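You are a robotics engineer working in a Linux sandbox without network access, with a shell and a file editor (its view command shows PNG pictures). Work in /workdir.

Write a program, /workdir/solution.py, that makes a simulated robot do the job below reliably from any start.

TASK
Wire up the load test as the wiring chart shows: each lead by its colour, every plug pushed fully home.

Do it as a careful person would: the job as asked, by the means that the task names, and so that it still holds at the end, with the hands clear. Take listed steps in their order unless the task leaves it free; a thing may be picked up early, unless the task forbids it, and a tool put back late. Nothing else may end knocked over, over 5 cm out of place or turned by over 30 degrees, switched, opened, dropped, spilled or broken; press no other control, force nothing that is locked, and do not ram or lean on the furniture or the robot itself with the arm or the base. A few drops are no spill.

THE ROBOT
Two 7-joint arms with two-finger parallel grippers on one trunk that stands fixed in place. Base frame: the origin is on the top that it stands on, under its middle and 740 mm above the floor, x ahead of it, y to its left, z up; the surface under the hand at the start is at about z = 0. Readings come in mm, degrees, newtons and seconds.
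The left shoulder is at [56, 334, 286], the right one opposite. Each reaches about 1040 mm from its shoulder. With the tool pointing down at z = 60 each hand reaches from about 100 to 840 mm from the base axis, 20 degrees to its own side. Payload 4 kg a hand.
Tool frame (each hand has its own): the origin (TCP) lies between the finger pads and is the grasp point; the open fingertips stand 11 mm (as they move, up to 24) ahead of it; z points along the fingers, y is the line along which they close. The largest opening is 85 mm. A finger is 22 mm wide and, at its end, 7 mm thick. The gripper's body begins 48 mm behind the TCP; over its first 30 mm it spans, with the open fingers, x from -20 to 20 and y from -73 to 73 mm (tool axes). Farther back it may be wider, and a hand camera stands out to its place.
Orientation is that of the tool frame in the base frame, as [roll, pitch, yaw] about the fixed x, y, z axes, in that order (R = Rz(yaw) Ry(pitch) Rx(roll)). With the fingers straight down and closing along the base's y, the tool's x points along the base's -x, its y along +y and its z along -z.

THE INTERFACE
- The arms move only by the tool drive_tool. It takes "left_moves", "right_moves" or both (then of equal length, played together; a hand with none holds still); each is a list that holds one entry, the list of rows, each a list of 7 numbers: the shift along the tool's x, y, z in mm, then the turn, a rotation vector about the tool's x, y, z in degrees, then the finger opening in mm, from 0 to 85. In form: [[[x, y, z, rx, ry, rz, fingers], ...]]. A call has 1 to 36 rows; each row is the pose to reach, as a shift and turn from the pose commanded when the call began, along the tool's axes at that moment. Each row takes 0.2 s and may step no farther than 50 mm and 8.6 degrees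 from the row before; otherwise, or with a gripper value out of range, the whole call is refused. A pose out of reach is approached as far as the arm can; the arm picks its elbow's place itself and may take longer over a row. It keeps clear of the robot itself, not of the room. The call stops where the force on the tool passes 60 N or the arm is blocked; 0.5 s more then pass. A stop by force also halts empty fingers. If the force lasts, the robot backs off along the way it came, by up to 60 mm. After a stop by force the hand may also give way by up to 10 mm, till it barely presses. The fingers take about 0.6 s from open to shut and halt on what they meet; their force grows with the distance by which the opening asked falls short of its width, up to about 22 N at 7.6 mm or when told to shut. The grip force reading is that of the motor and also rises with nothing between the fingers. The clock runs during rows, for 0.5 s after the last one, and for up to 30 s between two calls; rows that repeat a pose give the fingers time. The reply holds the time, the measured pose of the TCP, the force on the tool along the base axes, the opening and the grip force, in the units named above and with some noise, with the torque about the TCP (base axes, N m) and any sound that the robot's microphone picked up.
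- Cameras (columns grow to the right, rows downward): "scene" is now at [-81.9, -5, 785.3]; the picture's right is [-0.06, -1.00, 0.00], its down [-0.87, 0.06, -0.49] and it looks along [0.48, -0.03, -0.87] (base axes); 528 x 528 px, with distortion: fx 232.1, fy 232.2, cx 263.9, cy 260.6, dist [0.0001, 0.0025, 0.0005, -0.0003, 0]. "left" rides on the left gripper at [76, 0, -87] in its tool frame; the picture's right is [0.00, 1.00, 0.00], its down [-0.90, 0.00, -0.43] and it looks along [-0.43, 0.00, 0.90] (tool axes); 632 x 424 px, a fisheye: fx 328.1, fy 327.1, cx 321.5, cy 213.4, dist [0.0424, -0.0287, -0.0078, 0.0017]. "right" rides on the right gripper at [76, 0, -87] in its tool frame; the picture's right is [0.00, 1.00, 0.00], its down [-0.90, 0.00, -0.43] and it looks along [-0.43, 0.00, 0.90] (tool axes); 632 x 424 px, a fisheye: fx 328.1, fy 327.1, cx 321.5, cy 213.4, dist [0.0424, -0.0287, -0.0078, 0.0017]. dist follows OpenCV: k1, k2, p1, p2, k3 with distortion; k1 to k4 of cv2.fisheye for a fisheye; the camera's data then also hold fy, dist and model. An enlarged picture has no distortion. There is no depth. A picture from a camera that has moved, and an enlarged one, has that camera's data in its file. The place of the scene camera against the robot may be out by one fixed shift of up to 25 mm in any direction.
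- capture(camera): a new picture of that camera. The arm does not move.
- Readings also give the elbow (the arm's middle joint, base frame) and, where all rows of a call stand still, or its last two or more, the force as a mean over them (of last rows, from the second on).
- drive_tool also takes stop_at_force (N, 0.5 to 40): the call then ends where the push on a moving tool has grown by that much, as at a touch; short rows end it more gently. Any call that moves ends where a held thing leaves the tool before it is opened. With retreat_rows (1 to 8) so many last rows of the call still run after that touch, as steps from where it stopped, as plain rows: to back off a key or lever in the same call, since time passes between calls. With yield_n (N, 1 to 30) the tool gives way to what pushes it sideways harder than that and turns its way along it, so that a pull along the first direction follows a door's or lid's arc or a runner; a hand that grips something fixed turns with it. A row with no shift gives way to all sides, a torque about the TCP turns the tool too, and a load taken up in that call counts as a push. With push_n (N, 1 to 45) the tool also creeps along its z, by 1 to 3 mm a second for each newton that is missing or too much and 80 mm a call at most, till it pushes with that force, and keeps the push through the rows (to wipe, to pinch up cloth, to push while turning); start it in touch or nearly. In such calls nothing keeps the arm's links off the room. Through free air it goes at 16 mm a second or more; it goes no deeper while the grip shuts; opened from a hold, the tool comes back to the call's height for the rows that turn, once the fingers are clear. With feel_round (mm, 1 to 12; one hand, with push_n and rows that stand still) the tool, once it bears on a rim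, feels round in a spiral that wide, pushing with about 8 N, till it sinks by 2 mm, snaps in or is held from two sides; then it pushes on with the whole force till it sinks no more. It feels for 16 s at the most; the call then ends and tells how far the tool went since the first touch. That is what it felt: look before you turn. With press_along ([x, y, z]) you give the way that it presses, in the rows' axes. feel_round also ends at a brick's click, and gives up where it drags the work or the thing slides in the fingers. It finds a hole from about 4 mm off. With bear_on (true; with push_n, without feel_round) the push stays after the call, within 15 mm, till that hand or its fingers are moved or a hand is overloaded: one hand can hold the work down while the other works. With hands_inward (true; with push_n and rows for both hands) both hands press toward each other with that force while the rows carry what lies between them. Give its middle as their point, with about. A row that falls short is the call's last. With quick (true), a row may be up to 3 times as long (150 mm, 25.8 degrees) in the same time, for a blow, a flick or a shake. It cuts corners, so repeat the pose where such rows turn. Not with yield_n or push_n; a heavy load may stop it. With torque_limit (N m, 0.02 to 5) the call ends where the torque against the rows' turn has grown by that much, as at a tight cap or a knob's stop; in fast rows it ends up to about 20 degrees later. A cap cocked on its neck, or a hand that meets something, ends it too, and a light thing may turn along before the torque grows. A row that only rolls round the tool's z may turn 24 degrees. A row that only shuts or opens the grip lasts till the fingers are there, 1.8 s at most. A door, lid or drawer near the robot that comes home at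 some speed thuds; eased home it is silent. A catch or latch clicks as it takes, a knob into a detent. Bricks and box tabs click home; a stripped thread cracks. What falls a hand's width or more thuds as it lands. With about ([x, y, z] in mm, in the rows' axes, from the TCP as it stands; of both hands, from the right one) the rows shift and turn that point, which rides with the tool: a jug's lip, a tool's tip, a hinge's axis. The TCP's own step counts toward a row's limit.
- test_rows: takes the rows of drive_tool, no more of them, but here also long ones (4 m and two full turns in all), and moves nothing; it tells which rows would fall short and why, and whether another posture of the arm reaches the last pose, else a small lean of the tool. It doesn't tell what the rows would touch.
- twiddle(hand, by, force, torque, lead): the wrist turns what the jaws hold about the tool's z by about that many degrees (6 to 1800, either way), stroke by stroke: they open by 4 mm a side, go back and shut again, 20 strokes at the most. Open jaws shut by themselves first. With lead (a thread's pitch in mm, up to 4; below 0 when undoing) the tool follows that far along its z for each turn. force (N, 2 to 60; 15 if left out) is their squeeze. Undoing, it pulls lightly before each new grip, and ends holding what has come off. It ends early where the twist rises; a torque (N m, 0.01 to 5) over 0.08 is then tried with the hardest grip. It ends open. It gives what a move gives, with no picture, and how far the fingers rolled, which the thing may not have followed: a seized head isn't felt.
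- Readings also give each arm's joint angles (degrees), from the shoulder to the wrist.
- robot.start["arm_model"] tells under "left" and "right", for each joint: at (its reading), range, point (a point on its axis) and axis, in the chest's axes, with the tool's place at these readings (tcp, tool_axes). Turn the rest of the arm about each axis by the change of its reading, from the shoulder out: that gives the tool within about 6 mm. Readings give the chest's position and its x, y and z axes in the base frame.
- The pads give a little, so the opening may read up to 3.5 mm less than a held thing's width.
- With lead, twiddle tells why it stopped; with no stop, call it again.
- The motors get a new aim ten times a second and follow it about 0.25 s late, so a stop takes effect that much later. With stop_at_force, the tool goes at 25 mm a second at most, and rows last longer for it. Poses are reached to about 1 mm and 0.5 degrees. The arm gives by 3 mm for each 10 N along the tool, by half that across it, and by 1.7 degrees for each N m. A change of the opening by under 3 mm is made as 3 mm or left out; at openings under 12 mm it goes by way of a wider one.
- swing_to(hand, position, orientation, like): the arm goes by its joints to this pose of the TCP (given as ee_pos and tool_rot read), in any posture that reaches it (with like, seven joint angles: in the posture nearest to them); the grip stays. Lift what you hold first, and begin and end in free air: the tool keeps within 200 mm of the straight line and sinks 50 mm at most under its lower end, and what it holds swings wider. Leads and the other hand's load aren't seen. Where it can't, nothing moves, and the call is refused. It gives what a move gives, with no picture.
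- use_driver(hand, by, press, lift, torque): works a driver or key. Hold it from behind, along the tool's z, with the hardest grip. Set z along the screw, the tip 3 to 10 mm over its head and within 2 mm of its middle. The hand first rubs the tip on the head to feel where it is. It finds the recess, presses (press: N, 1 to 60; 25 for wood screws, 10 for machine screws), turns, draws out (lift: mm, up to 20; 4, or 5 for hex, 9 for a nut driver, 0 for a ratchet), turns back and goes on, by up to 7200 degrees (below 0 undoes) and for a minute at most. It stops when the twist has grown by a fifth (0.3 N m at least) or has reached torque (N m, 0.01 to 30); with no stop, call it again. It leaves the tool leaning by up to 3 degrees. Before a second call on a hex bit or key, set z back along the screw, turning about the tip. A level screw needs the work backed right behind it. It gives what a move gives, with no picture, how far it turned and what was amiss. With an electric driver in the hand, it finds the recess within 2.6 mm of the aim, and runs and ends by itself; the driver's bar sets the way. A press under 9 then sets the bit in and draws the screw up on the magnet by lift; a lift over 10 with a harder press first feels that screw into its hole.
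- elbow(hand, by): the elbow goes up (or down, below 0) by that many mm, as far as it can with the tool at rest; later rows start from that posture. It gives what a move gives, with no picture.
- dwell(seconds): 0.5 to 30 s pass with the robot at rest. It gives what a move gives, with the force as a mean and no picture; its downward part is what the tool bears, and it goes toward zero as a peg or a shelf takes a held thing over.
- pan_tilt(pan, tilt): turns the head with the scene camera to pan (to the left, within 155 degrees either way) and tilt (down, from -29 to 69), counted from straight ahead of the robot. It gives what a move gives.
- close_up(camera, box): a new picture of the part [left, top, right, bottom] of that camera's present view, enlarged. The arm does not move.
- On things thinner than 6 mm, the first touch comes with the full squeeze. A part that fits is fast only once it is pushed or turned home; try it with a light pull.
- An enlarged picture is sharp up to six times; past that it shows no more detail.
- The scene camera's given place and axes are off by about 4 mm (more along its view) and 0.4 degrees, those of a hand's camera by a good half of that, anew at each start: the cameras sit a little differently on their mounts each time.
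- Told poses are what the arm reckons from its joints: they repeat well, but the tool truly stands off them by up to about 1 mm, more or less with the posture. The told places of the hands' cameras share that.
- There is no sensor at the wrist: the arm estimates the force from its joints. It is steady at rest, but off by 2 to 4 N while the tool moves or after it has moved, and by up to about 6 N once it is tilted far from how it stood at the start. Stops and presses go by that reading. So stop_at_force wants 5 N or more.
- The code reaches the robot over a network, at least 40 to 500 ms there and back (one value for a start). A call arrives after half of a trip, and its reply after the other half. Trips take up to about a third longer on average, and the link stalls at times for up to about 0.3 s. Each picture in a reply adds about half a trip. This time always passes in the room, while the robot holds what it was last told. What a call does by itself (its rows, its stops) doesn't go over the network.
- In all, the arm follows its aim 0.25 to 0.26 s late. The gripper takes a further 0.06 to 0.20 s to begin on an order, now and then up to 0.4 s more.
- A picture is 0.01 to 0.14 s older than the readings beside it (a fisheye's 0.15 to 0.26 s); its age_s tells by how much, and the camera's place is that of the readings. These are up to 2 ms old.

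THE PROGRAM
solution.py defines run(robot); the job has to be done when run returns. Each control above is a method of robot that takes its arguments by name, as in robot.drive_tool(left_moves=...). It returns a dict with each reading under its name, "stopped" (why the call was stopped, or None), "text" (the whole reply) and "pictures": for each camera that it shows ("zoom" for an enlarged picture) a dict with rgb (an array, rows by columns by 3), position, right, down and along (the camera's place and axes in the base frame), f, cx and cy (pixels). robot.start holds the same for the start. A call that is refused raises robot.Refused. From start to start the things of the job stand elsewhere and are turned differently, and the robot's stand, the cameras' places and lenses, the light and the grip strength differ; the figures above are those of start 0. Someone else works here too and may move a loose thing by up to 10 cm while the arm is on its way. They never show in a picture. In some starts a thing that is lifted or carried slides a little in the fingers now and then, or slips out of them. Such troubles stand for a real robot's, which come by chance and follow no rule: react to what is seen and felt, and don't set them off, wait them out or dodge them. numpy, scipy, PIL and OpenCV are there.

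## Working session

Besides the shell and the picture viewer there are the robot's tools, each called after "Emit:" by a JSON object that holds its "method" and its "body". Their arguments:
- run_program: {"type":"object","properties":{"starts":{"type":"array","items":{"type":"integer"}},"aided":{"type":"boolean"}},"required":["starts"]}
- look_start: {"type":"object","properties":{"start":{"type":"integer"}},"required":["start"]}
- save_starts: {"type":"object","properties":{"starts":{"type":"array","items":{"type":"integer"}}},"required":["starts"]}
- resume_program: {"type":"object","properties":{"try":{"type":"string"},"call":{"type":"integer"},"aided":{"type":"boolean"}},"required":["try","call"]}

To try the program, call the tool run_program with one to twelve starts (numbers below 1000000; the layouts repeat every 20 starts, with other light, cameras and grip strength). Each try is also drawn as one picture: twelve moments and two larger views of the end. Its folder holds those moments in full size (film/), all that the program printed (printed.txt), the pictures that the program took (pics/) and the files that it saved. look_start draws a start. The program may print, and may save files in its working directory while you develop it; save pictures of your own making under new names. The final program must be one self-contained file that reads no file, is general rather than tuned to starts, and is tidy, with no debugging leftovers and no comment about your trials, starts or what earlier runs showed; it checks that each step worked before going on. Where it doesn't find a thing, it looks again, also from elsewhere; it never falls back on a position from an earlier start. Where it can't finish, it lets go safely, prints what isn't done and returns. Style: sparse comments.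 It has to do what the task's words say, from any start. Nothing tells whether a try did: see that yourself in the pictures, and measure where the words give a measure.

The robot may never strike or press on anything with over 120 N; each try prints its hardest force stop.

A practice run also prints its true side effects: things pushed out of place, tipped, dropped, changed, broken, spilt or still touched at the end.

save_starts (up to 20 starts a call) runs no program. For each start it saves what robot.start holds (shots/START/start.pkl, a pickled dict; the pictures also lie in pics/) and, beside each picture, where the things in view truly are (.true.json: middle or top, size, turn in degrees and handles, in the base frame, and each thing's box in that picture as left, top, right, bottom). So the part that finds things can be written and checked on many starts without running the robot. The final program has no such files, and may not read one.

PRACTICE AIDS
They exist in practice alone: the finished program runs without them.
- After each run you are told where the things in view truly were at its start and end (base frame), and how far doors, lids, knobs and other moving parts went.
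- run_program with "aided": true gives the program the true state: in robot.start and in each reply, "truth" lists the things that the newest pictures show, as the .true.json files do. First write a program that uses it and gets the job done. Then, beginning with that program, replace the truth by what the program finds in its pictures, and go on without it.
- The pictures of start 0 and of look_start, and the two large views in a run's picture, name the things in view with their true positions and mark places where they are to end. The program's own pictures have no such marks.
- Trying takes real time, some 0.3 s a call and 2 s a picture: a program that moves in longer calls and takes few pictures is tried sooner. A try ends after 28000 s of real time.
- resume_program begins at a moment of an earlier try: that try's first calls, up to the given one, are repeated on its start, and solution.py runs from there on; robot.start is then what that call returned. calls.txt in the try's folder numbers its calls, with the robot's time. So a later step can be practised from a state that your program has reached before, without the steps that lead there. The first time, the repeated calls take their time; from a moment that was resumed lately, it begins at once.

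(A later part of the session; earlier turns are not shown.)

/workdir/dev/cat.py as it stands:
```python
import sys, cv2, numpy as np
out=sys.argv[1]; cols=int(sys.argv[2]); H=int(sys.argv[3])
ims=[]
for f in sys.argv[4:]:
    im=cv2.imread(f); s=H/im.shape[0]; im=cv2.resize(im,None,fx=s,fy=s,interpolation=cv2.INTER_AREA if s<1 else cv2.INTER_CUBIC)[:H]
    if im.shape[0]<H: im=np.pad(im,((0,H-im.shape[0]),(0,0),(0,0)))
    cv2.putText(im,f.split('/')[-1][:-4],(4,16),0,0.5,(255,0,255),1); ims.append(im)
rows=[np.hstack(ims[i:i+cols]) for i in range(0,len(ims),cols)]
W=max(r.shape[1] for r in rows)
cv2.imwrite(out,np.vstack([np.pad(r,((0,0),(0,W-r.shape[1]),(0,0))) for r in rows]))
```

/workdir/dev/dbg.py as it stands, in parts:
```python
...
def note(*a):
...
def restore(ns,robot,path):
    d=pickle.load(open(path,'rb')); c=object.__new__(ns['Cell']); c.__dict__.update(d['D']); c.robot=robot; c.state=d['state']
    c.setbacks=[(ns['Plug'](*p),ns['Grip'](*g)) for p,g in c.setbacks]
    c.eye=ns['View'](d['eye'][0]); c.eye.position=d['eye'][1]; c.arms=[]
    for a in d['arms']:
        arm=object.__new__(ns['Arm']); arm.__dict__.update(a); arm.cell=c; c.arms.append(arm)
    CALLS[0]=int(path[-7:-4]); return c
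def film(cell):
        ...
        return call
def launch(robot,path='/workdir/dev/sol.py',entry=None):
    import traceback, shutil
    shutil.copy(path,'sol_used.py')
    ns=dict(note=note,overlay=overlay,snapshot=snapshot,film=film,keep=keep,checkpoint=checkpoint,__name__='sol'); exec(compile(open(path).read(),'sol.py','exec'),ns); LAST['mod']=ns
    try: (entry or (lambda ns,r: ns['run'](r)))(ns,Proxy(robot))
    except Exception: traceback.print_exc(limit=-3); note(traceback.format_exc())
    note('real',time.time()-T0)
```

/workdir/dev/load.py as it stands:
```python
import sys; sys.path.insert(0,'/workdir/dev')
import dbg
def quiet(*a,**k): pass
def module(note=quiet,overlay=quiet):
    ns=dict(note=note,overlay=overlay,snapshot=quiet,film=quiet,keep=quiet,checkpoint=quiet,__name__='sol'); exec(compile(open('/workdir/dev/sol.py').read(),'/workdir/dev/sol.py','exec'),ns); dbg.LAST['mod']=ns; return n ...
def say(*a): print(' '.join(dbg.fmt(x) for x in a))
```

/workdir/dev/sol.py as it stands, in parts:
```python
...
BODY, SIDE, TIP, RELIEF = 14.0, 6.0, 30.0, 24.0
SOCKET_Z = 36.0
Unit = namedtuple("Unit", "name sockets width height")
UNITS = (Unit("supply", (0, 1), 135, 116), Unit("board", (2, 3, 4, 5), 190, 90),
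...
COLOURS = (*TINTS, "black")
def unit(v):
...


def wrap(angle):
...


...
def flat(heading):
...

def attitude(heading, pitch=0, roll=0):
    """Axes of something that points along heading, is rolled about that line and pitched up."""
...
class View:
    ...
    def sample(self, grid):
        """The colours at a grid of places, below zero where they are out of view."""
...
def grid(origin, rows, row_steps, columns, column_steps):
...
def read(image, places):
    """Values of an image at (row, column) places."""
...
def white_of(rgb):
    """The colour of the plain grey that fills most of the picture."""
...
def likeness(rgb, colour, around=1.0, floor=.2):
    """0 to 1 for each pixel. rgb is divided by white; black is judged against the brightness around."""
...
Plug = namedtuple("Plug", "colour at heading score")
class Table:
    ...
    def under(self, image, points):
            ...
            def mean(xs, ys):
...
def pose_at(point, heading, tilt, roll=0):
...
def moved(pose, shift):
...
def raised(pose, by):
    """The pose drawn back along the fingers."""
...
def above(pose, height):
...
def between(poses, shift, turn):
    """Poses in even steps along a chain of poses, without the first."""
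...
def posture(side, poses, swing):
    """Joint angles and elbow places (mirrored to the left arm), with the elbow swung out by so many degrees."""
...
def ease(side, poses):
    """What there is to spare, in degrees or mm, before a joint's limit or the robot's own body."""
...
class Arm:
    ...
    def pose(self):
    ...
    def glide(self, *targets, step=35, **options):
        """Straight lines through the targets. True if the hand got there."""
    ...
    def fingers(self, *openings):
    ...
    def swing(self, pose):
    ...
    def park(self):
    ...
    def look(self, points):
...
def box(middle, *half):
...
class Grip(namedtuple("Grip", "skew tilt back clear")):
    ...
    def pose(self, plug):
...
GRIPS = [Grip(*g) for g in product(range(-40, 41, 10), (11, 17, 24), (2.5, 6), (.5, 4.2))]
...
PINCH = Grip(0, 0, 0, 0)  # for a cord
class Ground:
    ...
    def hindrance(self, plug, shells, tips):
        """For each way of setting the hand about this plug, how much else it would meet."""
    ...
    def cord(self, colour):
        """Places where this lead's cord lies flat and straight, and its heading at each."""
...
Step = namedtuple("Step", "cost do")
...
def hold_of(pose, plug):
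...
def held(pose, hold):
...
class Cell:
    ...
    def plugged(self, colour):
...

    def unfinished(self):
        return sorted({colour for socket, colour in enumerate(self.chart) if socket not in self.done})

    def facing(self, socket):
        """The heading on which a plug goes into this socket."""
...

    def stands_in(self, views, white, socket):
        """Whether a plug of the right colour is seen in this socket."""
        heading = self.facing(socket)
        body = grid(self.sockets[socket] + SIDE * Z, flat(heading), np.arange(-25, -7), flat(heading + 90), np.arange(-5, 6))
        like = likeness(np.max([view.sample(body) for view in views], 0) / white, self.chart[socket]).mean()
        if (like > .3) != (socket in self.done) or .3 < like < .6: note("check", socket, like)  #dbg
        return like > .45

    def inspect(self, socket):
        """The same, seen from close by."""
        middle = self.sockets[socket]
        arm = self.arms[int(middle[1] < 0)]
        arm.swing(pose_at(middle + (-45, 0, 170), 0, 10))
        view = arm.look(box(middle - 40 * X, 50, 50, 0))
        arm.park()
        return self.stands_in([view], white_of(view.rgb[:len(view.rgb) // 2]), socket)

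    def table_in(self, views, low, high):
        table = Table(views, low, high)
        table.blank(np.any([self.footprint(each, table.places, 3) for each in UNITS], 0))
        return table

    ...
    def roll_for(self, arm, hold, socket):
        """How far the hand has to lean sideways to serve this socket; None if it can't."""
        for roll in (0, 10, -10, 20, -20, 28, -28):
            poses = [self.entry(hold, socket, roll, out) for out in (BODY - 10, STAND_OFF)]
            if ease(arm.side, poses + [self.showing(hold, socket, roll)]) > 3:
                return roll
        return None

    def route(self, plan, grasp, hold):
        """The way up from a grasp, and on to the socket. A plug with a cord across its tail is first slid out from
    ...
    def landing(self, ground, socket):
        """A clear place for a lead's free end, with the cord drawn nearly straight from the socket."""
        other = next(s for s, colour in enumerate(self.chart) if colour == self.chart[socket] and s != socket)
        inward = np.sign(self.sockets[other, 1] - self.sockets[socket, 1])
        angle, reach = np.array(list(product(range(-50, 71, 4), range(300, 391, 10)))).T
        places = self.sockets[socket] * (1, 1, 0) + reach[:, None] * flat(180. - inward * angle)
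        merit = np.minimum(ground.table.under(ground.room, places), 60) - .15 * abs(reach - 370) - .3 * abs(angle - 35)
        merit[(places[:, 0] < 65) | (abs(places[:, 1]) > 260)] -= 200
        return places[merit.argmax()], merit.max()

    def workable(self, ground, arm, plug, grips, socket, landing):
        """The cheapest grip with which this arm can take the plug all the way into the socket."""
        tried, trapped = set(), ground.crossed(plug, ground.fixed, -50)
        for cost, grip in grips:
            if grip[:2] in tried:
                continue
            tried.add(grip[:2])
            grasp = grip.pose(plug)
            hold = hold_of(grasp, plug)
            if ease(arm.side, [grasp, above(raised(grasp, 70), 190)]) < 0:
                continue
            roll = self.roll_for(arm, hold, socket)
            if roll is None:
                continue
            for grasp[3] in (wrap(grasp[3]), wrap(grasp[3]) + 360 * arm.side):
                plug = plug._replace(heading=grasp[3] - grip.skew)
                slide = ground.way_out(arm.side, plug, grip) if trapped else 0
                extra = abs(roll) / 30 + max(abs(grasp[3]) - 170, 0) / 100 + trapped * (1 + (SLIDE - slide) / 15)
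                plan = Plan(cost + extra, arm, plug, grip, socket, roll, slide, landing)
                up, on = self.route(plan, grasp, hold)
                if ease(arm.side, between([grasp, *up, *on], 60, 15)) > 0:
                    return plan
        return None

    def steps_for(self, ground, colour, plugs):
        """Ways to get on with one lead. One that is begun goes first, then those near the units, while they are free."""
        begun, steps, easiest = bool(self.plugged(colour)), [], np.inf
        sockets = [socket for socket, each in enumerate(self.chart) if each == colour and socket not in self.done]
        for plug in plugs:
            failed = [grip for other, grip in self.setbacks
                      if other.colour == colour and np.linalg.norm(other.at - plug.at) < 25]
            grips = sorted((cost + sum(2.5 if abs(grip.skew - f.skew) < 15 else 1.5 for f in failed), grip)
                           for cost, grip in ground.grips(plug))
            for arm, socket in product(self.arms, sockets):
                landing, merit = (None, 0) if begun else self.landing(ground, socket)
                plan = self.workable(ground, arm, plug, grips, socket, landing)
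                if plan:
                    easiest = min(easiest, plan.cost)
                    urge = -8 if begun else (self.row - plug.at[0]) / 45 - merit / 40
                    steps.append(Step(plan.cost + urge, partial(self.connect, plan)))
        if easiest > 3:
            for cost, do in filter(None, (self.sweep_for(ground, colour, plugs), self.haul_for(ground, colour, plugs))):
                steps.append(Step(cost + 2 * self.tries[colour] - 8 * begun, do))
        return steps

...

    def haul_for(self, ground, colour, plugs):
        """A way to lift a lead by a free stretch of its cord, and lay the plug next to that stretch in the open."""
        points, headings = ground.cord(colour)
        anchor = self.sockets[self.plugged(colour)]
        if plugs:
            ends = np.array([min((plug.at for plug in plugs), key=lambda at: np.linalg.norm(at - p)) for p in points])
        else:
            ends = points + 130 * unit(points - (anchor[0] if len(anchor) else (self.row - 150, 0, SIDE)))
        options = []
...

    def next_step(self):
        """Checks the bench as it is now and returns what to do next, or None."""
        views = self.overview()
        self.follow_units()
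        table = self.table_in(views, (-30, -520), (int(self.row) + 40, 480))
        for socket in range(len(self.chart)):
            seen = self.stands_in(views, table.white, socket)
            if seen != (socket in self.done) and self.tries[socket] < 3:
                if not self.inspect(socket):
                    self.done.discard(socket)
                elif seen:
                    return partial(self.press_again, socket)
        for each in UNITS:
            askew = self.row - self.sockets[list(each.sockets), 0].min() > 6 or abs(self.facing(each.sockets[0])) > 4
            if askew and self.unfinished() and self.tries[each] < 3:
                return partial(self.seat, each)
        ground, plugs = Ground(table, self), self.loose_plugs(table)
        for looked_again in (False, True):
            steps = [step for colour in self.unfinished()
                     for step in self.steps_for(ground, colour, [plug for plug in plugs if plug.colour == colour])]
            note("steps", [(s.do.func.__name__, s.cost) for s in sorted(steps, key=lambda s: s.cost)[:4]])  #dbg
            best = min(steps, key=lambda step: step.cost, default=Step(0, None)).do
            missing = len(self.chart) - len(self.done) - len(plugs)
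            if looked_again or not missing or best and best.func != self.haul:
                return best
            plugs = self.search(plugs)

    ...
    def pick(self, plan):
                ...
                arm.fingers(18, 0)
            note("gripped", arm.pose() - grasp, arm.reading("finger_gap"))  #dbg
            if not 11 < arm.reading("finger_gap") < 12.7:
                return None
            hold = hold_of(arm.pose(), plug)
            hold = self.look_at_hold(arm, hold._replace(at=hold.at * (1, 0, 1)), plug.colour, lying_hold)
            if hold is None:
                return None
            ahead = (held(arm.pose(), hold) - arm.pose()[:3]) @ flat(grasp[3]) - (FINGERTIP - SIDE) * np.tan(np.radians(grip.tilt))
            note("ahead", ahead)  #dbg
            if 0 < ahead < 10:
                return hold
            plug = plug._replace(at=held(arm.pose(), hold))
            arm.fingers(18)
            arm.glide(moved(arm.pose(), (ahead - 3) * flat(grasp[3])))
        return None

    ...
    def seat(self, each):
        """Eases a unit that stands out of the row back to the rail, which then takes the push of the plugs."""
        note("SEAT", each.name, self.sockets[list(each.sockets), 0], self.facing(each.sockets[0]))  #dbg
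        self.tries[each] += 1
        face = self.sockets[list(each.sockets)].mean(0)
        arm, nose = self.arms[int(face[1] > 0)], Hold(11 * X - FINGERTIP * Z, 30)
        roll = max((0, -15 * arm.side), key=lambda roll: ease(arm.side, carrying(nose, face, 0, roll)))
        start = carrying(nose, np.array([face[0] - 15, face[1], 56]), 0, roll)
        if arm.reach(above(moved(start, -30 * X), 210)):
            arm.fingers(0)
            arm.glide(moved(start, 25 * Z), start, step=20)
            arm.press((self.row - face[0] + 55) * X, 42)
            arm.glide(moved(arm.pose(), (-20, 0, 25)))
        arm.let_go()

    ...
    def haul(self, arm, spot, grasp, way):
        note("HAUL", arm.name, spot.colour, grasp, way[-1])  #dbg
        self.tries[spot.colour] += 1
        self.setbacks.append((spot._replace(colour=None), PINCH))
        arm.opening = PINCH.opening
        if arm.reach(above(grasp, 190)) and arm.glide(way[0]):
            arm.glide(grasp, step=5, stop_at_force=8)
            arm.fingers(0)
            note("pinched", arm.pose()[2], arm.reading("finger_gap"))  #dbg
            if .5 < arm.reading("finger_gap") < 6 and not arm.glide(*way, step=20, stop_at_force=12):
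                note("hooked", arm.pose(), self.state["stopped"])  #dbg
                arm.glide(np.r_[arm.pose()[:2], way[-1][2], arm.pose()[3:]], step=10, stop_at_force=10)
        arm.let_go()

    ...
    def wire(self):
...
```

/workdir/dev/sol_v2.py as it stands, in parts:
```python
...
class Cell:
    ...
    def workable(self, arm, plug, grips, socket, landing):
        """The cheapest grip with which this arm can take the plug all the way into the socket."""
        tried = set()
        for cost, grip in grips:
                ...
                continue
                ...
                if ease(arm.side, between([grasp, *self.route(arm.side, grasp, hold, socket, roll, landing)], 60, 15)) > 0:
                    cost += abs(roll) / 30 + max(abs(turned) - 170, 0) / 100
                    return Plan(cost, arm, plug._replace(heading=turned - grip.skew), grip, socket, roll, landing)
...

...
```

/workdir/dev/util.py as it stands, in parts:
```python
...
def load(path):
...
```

```bash
cd /workdir; cat > dev/ed.py <<'E'
class Ed:
    def __init__(s,p='/workdir/dev/sol.py'): s.p=p; s.s=open(p).read()
    def rep(s,a,b,n=1):
        assert s.s.count(a)==n,(a,s.s.count(a)); s.s=s.s.replace(a,b)
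    def cut(s,a,b,new):
        i=s.s.index(a); j=s.s.index(b,i) if b else len(s.s); s.s=s.s[:i]+new+s.s[j:]
    def save(s): compile(s.s,s.p,'exec'); open(s.p,'w').write(s.s)
E
python - <<'E'
import sys; sys.path.insert(0,'dev')
from ed import Ed
e=Ed()
e.cut("            ahead = (held(arm.pose(), hold) - arm.pose()[:3])","        return None\n\n    def look_closely",'''            if .5 < hold.at[0] < 10:
                return hold
            plug = plug._replace(at=held(arm.pose(), hold))
            arm.fingers(18)
            arm.glide(moved(arm.pose(), (hold.at[0] - np.clip(hold.at[0], 3, 5)) * flat(grasp[3])))
''')
e.cut("    def stands_in(","    def table_in(",'''    def stands_in(self, views, white, socket):
        """Whether a plug of the right colour is seen in this socket."""
        along, across, _ = attitude(self.facing(socket)).T
        parts = (grid(self.sockets[socket] + SIDE * Z, along, np.arange(-25, -7), across, np.arange(-4, 5)),
                 grid(self.sockets[socket] + 2 * Z, along, np.arange(-36, -28), across, np.arange(-2, 3)))
        like = min(likeness(np.max([view.sample(part) for view in views], 0) / white, self.chart[socket]).mean()
                   for part in parts)
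        if (like > .4) != (socket in self.done) or .25 < like < .6: note("check", socket, like)  #dbg
        return like > .4

    def inspect(self, socket):
        """The same, seen from close by and from the side."""
        middle = self.sockets[socket]
        arm = self.arms[int(middle[1] < 0)]
        arm.swing(pose_at(middle + (25, -100 * arm.side, 175), 0, 0))
        view = arm.look(box(middle - 35 * X, 45, 45, 0))
        arm.park()
        note("inspect", socket)  #dbg
        return self.stands_in([view], white_of(view.rgb[:len(view.rgb) // 2]), socket)

''')
e.rep('''            if seen != (socket in self.done) and self.tries[socket] < 3:
                if not self.inspect(socket):
                    self.done.discard(socket)
                elif seen:
''','''            if seen != (socket in self.done):
                if not self.inspect(socket):
                    self.done.discard(socket)
                elif seen and self.tries[socket] < 3:
''')
e.rep("self.tries[each]","self.tries[each.name]",2)
e.rep('''            for grasp[3] in (wrap(grasp[3]), wrap(grasp[3]) + 360 * arm.side):
                plug = plug._replace(heading=grasp[3] - grip.skew)
''','''            for turned in wrap(grasp[3]) + np.array([0, 360 * arm.side]):
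                plug = plug._replace(heading=turned - grip.skew)
                grasp = grip.pose(plug)
''')
e.rep("max(abs(grasp[3]) - 170, 0)","max(abs(turned) - 170, 0)")
e.save()
s=open('dev/dbg.py').read()
s=s.replace("    CALLS[0]=int(path[-7:-4]); return c","""    if 'tries' not in d['D']:
        c.tries=ns['Counter'](); c.surveyed=c.sockets.copy(); c.row=np.percentile(c.sockets[:,0],80); c.tops=None
    CALLS[0]=int(path[-7:-4]); return c""")
open('dev/dbg.py','w').write(s)
E
cat > dev/t11.py <<'E'
# offline next_step from checkpoints: run, call numbers
import sys,glob,json,time,pickle; sys.path.insert(0,'dev')
from util import load as L
from load import *
def nt(*a):
    if a[0] in('steps','check','search'): say('   ',*a)
ns=module(nt); globals().update({k:v for k,v in ns.items() if not k.startswith('__')})
for arg in sys.argv[1:]:
    run,_,ns_=arg.partition(':'); run=glob.glob(f'runs/*{run}')[-1]
    z=sorted(glob.glob(run+'/pics/*zoom.png')); zz=[f for f in z if json.load(open(f[:-3]+'json'))['position'][2]>700]
    cps=sorted(glob.glob(run+'/c*.pkl')); new='tries' in pickle.load(open(cps[0],'rb'))['D']; per=3 if new else 2
    zz=zz[len(zz)-per*len(cps):]
    for i,cp in enumerate(cps):
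        if ns_ and cp[-7:-4] not in ns_.split(','): continue
        c=dbg.restore(ns,None,cp); V=[View(L(f),c.shift) for f in zz[per*i:per*i+2]]
        c.overview=lambda:V; c.follow_units=lambda:None; c.inspect=lambda s:s in c.done; c.search=lambda p:(say('    search'),p)[1]
        print(cp[9:]); t=time.time(); d=c.next_step()
        if d and d.func.__name__=='connect': p=d.args[0]; say('    ',p.arm.name,p.plug.colour,p.plug.at[:2],p.plug.heading,p.grip,p.socket,'slide',p.slide,'t',time.time()-t)
        elif d: say('    ',d.func.__name__,[a.name if isinstance(a,Arm) else a for a in d.args][:3],d.args[-1][-1] if d.func.__name__=='haul' else '',time.time()-t)
E
python dev/t11.py 015_start60:023,047,185,272,306,346 015_start68:023,214 015_start67:155,255,406
```

```text
start60/c023.pkl
    steps ((connect 1.1) (connect 1.2) (connect 1.3) (connect 1.4))
     left blue [263.0 231.0] 72.0 (0 17 2.5 0.50) 5 slide 0 t 7.7
start60/c047.pkl
    steps ((haul -3.7) (connect 0.66) (connect 0.86) (connect 1.3))
    search
    steps ((haul -3.7) (connect 0.66) (connect 0.86) (connect 1.3))
     haul (left (green [203.0 -133.0 6.0] 20.0 0) [203.0 -133.0 24.0 20.0 0.00 0.00]) [208.5 -190.0 38.0 0.00 0.00 0.00] 17.5
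start60/c185.pkl
    steps ((connect 2.8) (connect 2.8) (connect 3.2) (connect 3.4))
     right yellow [209.0 -243.0] -96.0 (0 24 2.5 0.50) 6 slide 0 t 4.0
start60/c272.pkl
    steps ((haul 5.0) (connect 16.3) (connect 16.5) (connect 17.8))
     haul (right (black [176.0 201.0 6.0] 130.0 0) [176.0 201.0 24.0 310.0 0.00 0.00]) [128.5 110.0 38.0 180.0 0.00 0.00] 4.8
start60/c306.pkl
    steps ((haul 4.5) (connect 7.8) (connect 8.0) (connect 9.4))
     haul (right (black [202.0 247.0 6.0] 130.0 0) [202.0 247.0 24.0 310.0 0.00 0.00]) [128.5 110.0 38.0 180.0 0.00 0.00] 5.0
start60/c346.pkl
    steps ((haul 4.5) (connect 12.6) (connect 12.8) (connect 14.2))
     haul (right (black [208.0 266.0 6.0] 130.0 0) [208.0 266.0 24.0 310.0 0.00 0.00]) [128.5 110.0 38.0 180.0 0.00 0.00] 4.8
start68/c023.pkl
    steps ((connect 1.9) (connect 2.1) (connect 2.2) (connect 2.2))
     right blue [222.0 -132.0] -90.0 (0 11 2.5 0.50) 9 slide 0 t 7.0
start68/c214.pkl
    steps ((haul 5.1) (connect 6.3) (connect 6.8) (connect 7.0))
     haul (right (black [141.0 -45.0 6.0] 280.0 0) [141.0 -45.0 24.0 -80.0 0.00 0.00]) [148.0 70.0 38.0 0.00 0.00 0.00] 3.3
start67/c155.pkl
    steps ((connect 2.7) (connect 2.8) (connect 2.8) (connect 2.9))
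     right black [205.6 -231.0] -78.0 (0 24 2.5 0.50) 1 slide 0 t 8.9
start67/c255.pkl
    steps ((connect 3.9) (connect 4.2) (connect 4.3) (connect 4.4))
     left green [258.6 93.9] 72.0 (10 17 2.5 0.50) 8 slide 90 t 5.2
start67/c406.pkl
    steps ((connect -4.9) (haul -3.1))
     right black [72.0 247.0] -276.0 (40 24 2.5 0.50) 1 slide 0 t 4.2
```

```bash
cd /workdir; cat >> dev/dbg.py <<'E'
def auto(robot,tweak=None):
    if robot.start['clock']<1: return launch(robot)
    import glob
    best=None
    for f in glob.glob('/workdir/runs/*/c[0-9]*.pkl'):
        s=pickle.load(open(f,'rb'))['state']; d=abs(s['clock']-robot.start['clock'])
        if best is None or d<best[0]: best=(d,f)
    note('resume',*best)
    def entry(ns,r):
        c=restore(ns,r,best[1]); c.state={**c.state,**{k:v for k,v in robot.start.items() if k!='pictures'}}
        if tweak: tweak(ns,c)
        print(c.wire())
    launch(robot,entry=entry)
E
cat > solution.py <<'E'
import sys; sys.path.insert(0,'/workdir/dev')
import dbg
def run(robot): dbg.auto(robot)
E
cat > dev/brief.py <<'E'
import sys,re
for run in sys.argv[1:]:
    print('==',run.split('/')[-1]); line=''
    for l in open(run+'/log.txt'):
        if not re.match(r'\d\d\d+ ',l):
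            if 'Error' in l: line+=' '+l.strip()
            continue
        n,k,*r=l.split(); r=' '.join(r) if r else ''
        nums=re.findall(r'-?\d+\.?\d*',r)
        if k=='PLAN':
            if line: print(line)
            m=re.match(r'(\w)\w+ \((\w{3})\w* \[(\S+) (\S+) \S+ (\S+) \S+ \(([^)]*)\) (\d) (\S+) (\S)',r)
            line='%s %s %s(%.0f,%.0f,%.0f) [%s]>%s%s'%(n,m[1],m[2],float(m[3]),float(m[4]),float(m[5]),' '.join('%g'%float(x) for x in m[6].split()),m[7],'' if m[9]=='N' else 'H')
            if float(nums[-2]): line+=' slide'+nums[-2]
            if float(nums[-1])>3: line+=' c'+nums[-1]
        elif k in('SWEEP','HAUL','SEAT','AGAIN'): print(line); line='%s %s %s'%(n,k,re.sub(r'\.\d+','',r)[:62])
        elif k=='gripped' and not 11.6<float(nums[-1])<12.4: line+=' g'+nums[-1]
        elif k=='pinched': line+=' g'+nums[-1]
        elif k=='lying' and (abs(float(nums[0]))>2.5 or float(nums[-1])<.4 or float(nums[1])>.05): line+=' ly%.0f'%float(nums[0])+('/%s/%s'%tuple(nums[1:]) if float(nums[-1])<.4 or float(nums[1])>.05 else '')
        elif k=='hold' and (max(abs(float(x)) for x in nums[:2])>2.5 or abs(float(nums[2]))>7 or float(nums[-1])<.5): line+=' h(%.0f,%.0f,%.0f)/%s'%(*map(float,nums[:3]),nums[-1])
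        elif k=='felt': line+=' f%.0f'%float(nums[0])
        elif k=='pushed': line+=' t%.0f'%float(nums[1]) if nums[0]=='11' and 'True' not in r else ' %s+'%nums[0] if 'True' in r else ' %s:%.0f'%(nums[0],float(nums[1]))
        elif k=='ring' and (float(nums[-1])<.5 or abs(float(nums[3]))>2.5): line+=' ring'+r[1:]
        elif k=='check' and float(nums[1])<.45: line+=' ck%s=%s'%(nums[0],nums[1])
        elif k=='unit' and (max(abs(float(x)) for x in nums[1:])>3 or float(nums[0])<.8): line+=' '+r[:3]+'(%s)'%' '.join('%g'%float(x) for x in nums)
        elif k in('blocked','hooked'): line+=' %s%.0f'%(k,float(nums[0 if k=='blocked' else 2]))
        elif k in('FAILED','not','swing','Traceback','search','inspect'): line+=' '+k
        elif k=='real': line+='\nreal '+r
    print(line)
    for l in open(run+'/moves.txt'):
        if 'leant' in l: print(l[:200])
E
```

```text
(no output)
```

Emit:
{"method": "resume_program", "body": {"try": "015_start68", "call": 214, "aided": true}}

```text
start 68: the program ran to its end; ended at 757 s after 109 calls; force stops 0; side effects: none; picture: runs/016_start68/film.png
truly, at the start (base frame, mm): red test lead middle [235.0, 158.0, 3.0]; red plug middle [223.0, 373.0, 6.0], turned 60.0 degrees; red plug middle [244.0, -57.0, 6.0], turned -81.0 degrees; black test lead middle [126.0, 115.0, 3.0]; black plug middle [125.0, 330.0, 6.0], turned 154.0 degrees; black plug middle [140.0, -99.0, 6.0], turned -54.0 degrees; yellow test lead middle [121.0, -25.0, 2.0]; yellow plug middle [145.0, 188.0, 6.0], turned 133.0 degrees; yellow plug middle [93.0, -238.0, 6.0], turned -162.0 degrees; green test lead middle [268.0, -1.0, 2.0]; green plug middle [259.0, 213.0, 6.0], turned 66.0 degrees; green plug middle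 [281.0, -216.0, 6.0], turned 94.0 degrees; blue test lead middle [239.0, 80.0, 2.0]; blue plug middle [258.0, 292.0, 6.0], turned -69.0 degrees; blue plug middle [223.0, -134.0, 6.0], turned -67.0 degrees; bench ammeter middle [373.0, -27.0, 50.0], turned -90.0 degrees
truly, at the end (base frame, mm): red test lead middle [188.0, 286.0, 14.0]; red plug middle [278.0, 202.0, 36.0], turned 56.0 degrees; red plug middle [308.0, 360.0, 36.0], turned -91.0 degrees; black test lead middle [202.0, 248.0, 24.0]; black plug middle [307.0, 312.0, 36.0], turned -46.0 degrees; black plug middle [286.0, 161.0, 36.0], turned 89.0 degrees; yellow test lead middle [191.0, 35.0, 17.0]; yellow plug middle [308.0, -3.0, 36.0], turned 36.0 degrees; yellow plug middle [297.0, 102.0, 36.0], turned 105.0 degrees; green test lead middle [196.0, -97.0, 17.0]; green plug middle [307.0, -162.0, 36.0], turned 76.0 degrees; green plug middle [308.0, -51.0, 36.0], turned -163.0 degrees; blue test lead middle [213.0, -74.0, 18.0]; blue plug middle [308.0, -209.0, 36.0], turned 90.0 degrees; blue plug middle [305.0, 61.0, 36.0], turned 109.0 degrees; bench supply middle [374.0, 335.0, 58.0], turned -90.0 degrees
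A move was refused: 42 is not a number from 0.5 to 40
A move was refused: 42 is not a number from 0.5 to 40
A move was refused: 42 is not a number from 0.5 to 40
```

```bash
cd /workdir; R=runs/016_start68; python dev/brief.py $R; cut -c1-150 $R/log.txt | grep -v -e plugs -e err | head -50;  python dev/cat.py dev/v.png 2 330 $R/t*.jpg
```

```text
== 016_start68

217 HAUL right black [139 -48 24 -80 0 0] [148 70 38 0 0 0] g2.9
228 r bla(194,67,6) [-10 11 2.5 0.5]>3H ly4 t1 24+
252 HAUL right black [109 55 24 -120 0 0] [138 60 38 0 0 0] g2.0 boa(0.98 11 -19 -6)
264 SEAT board [286 294 306 315] 11 boa(0.98 11 -19 -6)
276 SEAT board [286 294 306 315] 11 boa(0.98 11 -19 -6)
288 SEAT board [286 294 306 315] 11 boa(0.98 11 -19 -6)
300 r bla(203,38,-90) [20 11 2.5 0.5]>1 t2 24+ boa(0.98 11 -19 -6)
real 1272.5
000 resume 0.00 /workdir/runs/015_start68/c214.pkl
217 steps ((haul 5.0) (connect 6.4) (connect 7.0) (connect 7.5))
217 HAUL right black [139.0 -48.0 24.0 -80.0 0.00 0.00] [148.0 70.0 38.0 0.00 0.00 0.00]
221 pinched 24.8 2.9
228 steps ((connect 2.1) (connect 2.1) (connect 3.0))
228 PLAN right (black [194.0 66.8 6.0] 6.0 0.90) (-10 11 2.5 0.50) 3 0 [66.3 -117.7 0.00] slide 0 0.12
231 closely [-0.62 0.30 0.00] -1.2 0.96
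234 gripped [-0.04 0.28 0.44 0.09 -0.00 0.00] 12.3
235 lying 3.5 0.00 1.1
239 hold [0.20 -0.20 0.16] 0.87
241 ring 3 [-0.01 2.5 1.0] 0.98
245 pushed 11 False 1.2
246 pushed 24 True -3.6
252 steps ((haul 0.57))
252 HAUL right black [109.0 55.0 24.0 -120.0 0.00 0.00] [138.0 60.0 38.0 0.00 0.00 0.00]
256 pinched 24.6 2.0
264 unit board 0.98 11.0 (-19 -6)
264 SEAT board [286.3 294.6 306.7 315.0] 11.3
276 unit board 0.98 11.0 (-19 -6)
276 SEAT board [286.3 294.6 306.7 315.0] 11.3
288 unit board 0.98 11.0 (-19 -6)
288 SEAT board [286.3 294.6 306.7 315.0] 11.3
300 unit board 0.98 11.0 (-19 -6)
300 steps ((connect -7.3))
300 PLAN right (black [203.0 38.0 6.0] -90.0 0.82) (20 11 2.5 0.50) 1 0 None slide 0 0.69
303 closely [1.5 -0.83 0.00] -0.65 1.0
307 gripped [-0.38 0.18 0.54 -0.25 0.10 0.00] 12.1
308 lying 1.8 0.00 0.94
311 hold [0.51 0.22 2.2] 0.85
313 ring 1 [-0.03 2.7 1.5] 1.0
316 pushed 11 False 2.0
317 pushed 24 True -2.9
323 unit board 0.98 11.0 (-19 -6)
323 steps ()
323 real 1272.5
```

View /workdir/dev/v.png

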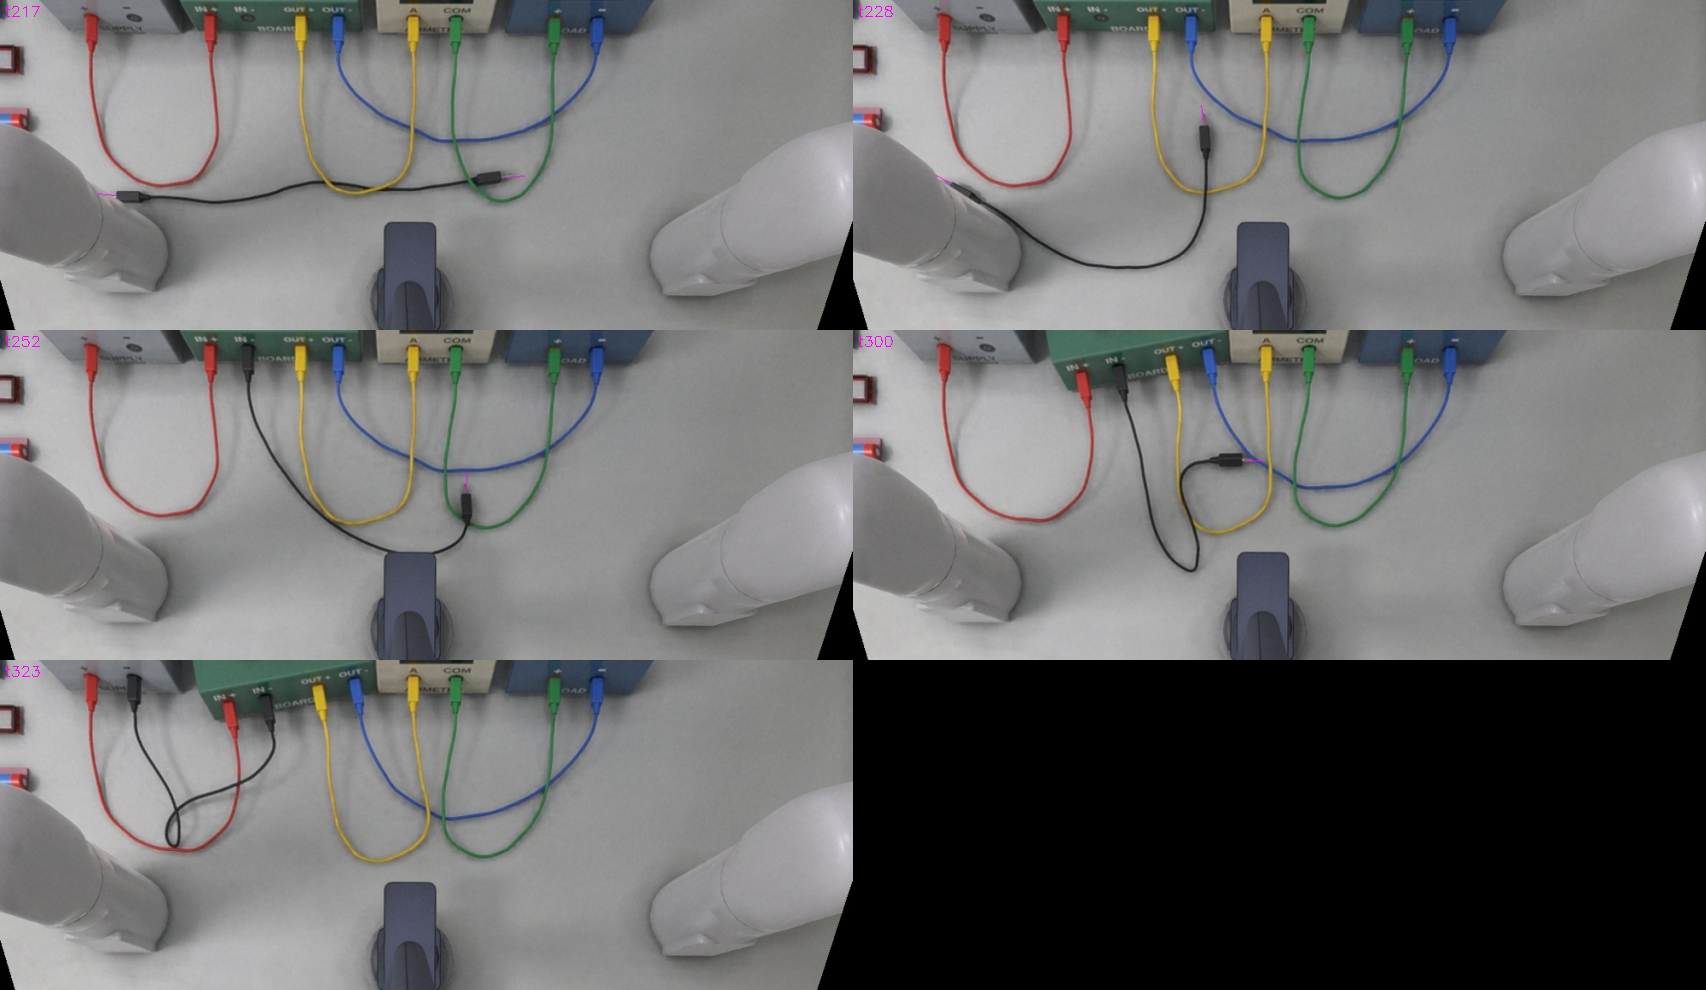

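```bash
cd /workdir; ls runs/016_start68/c*.pkl; sed -n '/^25[3-9]/p' runs/016_start68/moves.txt | cut -c1-120; python - <<'E'
import sys,glob,pickle; sys.path.insert(0,'dev')
from load import *
ns=module(quiet); globals().update({k:v for k,v in ns.items() if not k.startswith('__')})
c=dbg.restore(ns,None,'runs/016_start68/c249.pkl')
plug=Plug('black',np.array([150,-57,6.]),0.,1)
for g in GRIPS:
    if g.back==2.5 and g.clear==.5 and g.tilt==11:
        p=g.pose(plug); h=hold_of(p,plug)
        say(g,[(ease(a.side,[p]),ease(a.side,[above(raised(p,70),190)]),c.roll_for(a,h,1)) for a in c.arms],posture(-1,p,0)[0][0])
E
```

```text
runs/016_start68/c214.pkl
runs/016_start68/c225.pkl
runs/016_start68/c249.pkl
runs/016_start68/c261.pkl
runs/016_start68/c273.pkl
runs/016_start68/c285.pkl
runs/016_start68/c297.pkl
runs/016_start68/c320.pkl
253 616 swing r [108.9 55.1 189.3] F[0.20 0.00 -1.4] g24.0 q[ 72  19 -13 107   5  54 -28] el[ 107 -200  683]  ['hardest 
254 617 drive r [109.0 54.7 49.4] F[-0.40 -0.90 -0.30] g24.0 q[ 75  34  -9 116  11  29 -33] el[124 -99 632]  ['hardest p
255 619 drive r [109.5 55.1 25.6] F[-1.2 -1.4 2.7] g24.0 q[ 76  38  -8 117  12  25 -33] el[125 -80 617] {'stop_at_force'
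256 621 drive r [109.4 55.2 24.6] F[-0.10 -0.10 0.40] g2.0 q[ 76  38  -8 117  12  25 -33] el[125 -80 617]  ['hardest pre
257 627 drive r [131.7 59.9 157.8] F[5.6 3.5 -7.1] g2.4 q[ 51  27 -38 108  21  51  40] el[ 184 -183  660] {'stop_at_forc
258 636 drive r [134.5 58.1 38.4] F[-0.50 -1.8 -0.30] g2.0 q[ 53  42 -36 115  42  36  62] el[ 231 -105  599] {'stop_at_f
259 637 drive r [134.6 58.0 38.4] F[-0.50 -1.8 -0.20] g24.0 q[ 53  42 -36 115  42  36  62] el[ 231 -105  599]  ['hardest
(-40 11 2.5 0.50) ((1.3 10.2 None) (2.9 10.2 0)) [82.8 34.1 -0.00 130.8 24.3 23.0 34.2]
(-30 11 2.5 0.50) ((-6.6 -1.9 None) (-6.6 -1.9 0)) [83.8 33.6 0.00 132.7 29.6 20.7 37.9]
(-20 11 2.5 0.50) ((-10.2 -7.6 None) (-10.2 -7.6 0)) [84.5 33.1 0.00 134.6 35.9 18.3 40.7]
(-10 11 2.5 0.50) ((-7.0 -5.2 None) (-7.0 -5.2 0)) [84.9 32.7 -0.00 136.6 43.9 15.9 42.2]
(0 11 2.5 0.50) ((2.2 4.7 None) (1.5 4.7 0)) [84.9 32.3 0.00 138.7 54.3 13.5 41.7]
(10 11 2.5 0.50) ((15.4 19.5 None) (-0.57 13.5 0)) [84.4 32.0 -0.00 140.7 68.1 11.4 38.2]
(20 11 2.5 0.50) ((19.8 37.1 None) (-2.1 11.6 0)) [83.5 31.7 -0.00 142.6 86.0 9.9 31.0]
(30 11 2.5 0.50) ((22.5 41.1 None) (-2.9 9.9 0)) [82.1 31.5 0.00 144.4 107.2 9.1 21.0]
(40 11 2.5 0.50) ((25.0 43.3 None) (-3.9 8.5 0)) [80.2 31.4 -0.00 145.9 128.7 9.1 11.2]
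```

```bash
cd /workdir; python - <<'E'
import sys; sys.path.insert(0,'dev')
from ed import Ed
e=Ed()
e.rep("+ 55) * X, 42)","+ 55) * X, 40)")
e.rep("SOCKET_Z = 36.0\n","SOCKET_Z, LEAD = 36.0, 440.0\n")
e.rep('''        merit[(places[:, 0] < 65)''','''        merit -= .4 * np.maximum(abs(places[:, 1] - self.sockets[other, 1]) - 280, 0)
        merit[(places[:, 0] < 65)''')
e.cut("    def haul_for(","    def next_step(",'''    def stretches(self, ground, colour, plugs):
        """Places to pinch a lead's cord as (cost, length of the end beyond, place), best first."""
        points, headings = ground.cord(colour)
        origin = [*self.sockets[self.plugged(colour)], np.array([self.row - 150, 0, SIDE])][0]
        found = []
        for point, heading in list(zip(points, headings))[::len(points) // 40 + 1]:
            end = min((plug.at - point for plug in plugs), key=np.linalg.norm, default=130 * unit(point - origin))
            spot = Plug(colour, point, heading + 180 * (end @ flat(heading) < 0), 0)
            off = abs(np.linalg.norm(end) - 48) if plugs else 350 - np.linalg.norm(point - origin)
            again = sum(np.linalg.norm(other.at - point) < 20 for other, grip in self.setbacks if grip is PINCH)
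            found.append((ground.hindrance(spot, *PINCH.points()) + off / 50 + 2 * again, np.linalg.norm(end), spot))
        return sorted((each for each in found if each[0] < 9), key=lambda each: each[0])

    def haul_for(self, ground, colour, plugs):
        """A way to lift a lead by a free stretch of its cord, and lay the plug next to that stretch in the open."""
        places = grid(self.row * X, X, np.arange(-190, -99, 10.), Y, np.arange(-220, 221, 10.)).reshape(-1, 3)
        side = self.sockets[self.wanting(colour), 1].mean() / 2
        merit = np.minimum(ground.table.under(ground.room, places), 50) - abs(places[:, 1] - side) / 8
        for cost, length, spot in self.stretches(ground, colour, plugs)[:10]:
            headroom = np.full(len(places), min(length + 70, 200))
            for anchor in self.sockets[self.plugged(colour)]:
                tether = max(np.linalg.norm(spot.at - anchor), LEAD - 1.6 * length) - 60
                slack = tether ** 2 - (np.linalg.norm(places - anchor, axis=1) + 40) ** 2
                headroom = np.minimum(headroom, 60 + np.sign(slack) * np.sqrt(abs(slack)))
            best = (merit + headroom / 4 - 99 * (headroom < 60) - np.linalg.norm(places - spot.at, axis=1) / 30).argmax()
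            for heading, flip, arm in product((0, 45, -45, 90, -90), (0, 180, -180), self.arms):
                grasp = PINCH.pose(spot._replace(heading=wrap(spot.heading) + flip))
                lay = pose_at(places[best] - 40 * flat(heading) + 38 * Z, heading + flip, 0)
                way = [raised(grasp, 25), above(lay, max(headroom[best], 60)), lay]
                if ease(arm.side, between([above(grasp, 190), grasp, *way, above(lay, 200)], 60, 15)) > 0:
                    return Step(cost + 4, partial(self.haul, arm, spot, grasp, way))
        return None

''')
e.rep("way = [raised(grasp, 25), above(lay, max(headroom[best], 60)), lay]","""top = max(headroom[best], 60)
                way = [raised(grasp, 25), above((3 * grasp + lay) / 4, .7 * top), above(lay, top), lay]""")
e.rep("        self.setbacks.append((spot._replace(colour=None), PINCH))\n","        self.setbacks.append((spot, PINCH))\n")
e.rep("if other.colour == colour and np.linalg.norm(other.at - plug.at) < 25]","if other.colour == colour and np.linalg.norm(other.at - plug.at) < 25 and grip is not PINCH]")
e.rep('''    def unfinished(self):
        return sorted({colour for socket, colour in enumerate(self.chart) if socket not in self.done})
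''','''    def wanting(self, colour):
        return [socket for socket, each in enumerate(self.chart) if each == colour and socket not in self.done]

    def unfinished(self):
        return [colour for colour in COLOURS if self.wanting(colour)]
''')
e.rep("        sockets = [socket for socket, each in enumerate(self.chart) if each == colour and socket not in self.done]\n","")
e.rep("product(self.arms, sockets)","product(self.arms, self.wanting(colour))")
e.rep("other = next(s for s, colour in enumerate(self.chart) if colour == self.chart[socket] and s != socket)","other = sum(self.wanting(self.chart[socket])) - socket")
e.rep('''            askew = self.row - self.sockets[list(each.sockets), 0].min() > 6 or abs(self.facing(each.sockets[0])) > 4
            if askew and self.unfinished() and self.tries[each.name] < 3:
''','''            out = max(self.row - self.sockets[list(each.sockets), 0].min(), 1.5 * abs(self.facing(each.sockets[0])))
            if out > (6 if self.done.isdisjoint(each.sockets) or not self.done >= set(each.sockets) else 18) and self.tries[each.name] < 3:
''')
e.rep("if out > (6 if self.done.isdisjoint(each.sockets) or not self.done >= set(each.sockets) else 18) and","if out > (18 if self.done.issuperset(each.sockets) else 6) and")
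e.save()
s=open('dev/dbg.py').read()
s=s.replace("c.setbacks=[(ns['Plug'](*p),ns['Grip'](*g)) for p,g in c.setbacks]","c.setbacks=[(ns['Plug'](*p),ns['PINCH'] if tuple(g)==(0,0,0,0) else ns['Grip'](*g)) for p,g in c.setbacks]")
open('dev/dbg.py','w').write(s)
E
python dev/t11.py 016_start68:214,249 015_start60:272 015_start67:406
```

```text
start68/c214.pkl
    steps ((haul 5.0) (connect 6.4) (connect 8.2) (connect 8.7))
     haul (right (black [139.0 -48.0 6.0] 280.0 0) [139.0 -48.0 24.0 -80.0 0.00 0.00]) [148.0 170.0 38.0 0.00 0.00 0.00] 3.5
start68/c249.pkl
    steps ((haul 0.57))
     haul (right (black [109.0 55.0 6.0] 240.0 0) [109.0 55.0 24.0 -120.0 0.00 0.00]) [158.0 190.0 38.0 0.00 0.00 0.00] 3.8
start60/c272.pkl
    steps ((haul 5.0) (connect 16.3) (connect 16.5) (connect 17.8))
     haul (right (black [176.0 201.0 6.0] 130.0 0) [176.0 201.0 24.0 310.0 0.00 0.00]) [138.5 110.0 38.0 180.0 0.00 0.00] 5.2
start67/c406.pkl
    steps ((connect -4.9) (haul -3.1))
     right black [72.0 247.0] -276.0 (40 24 2.5 0.50) 1 slide 0 t 4.0
```

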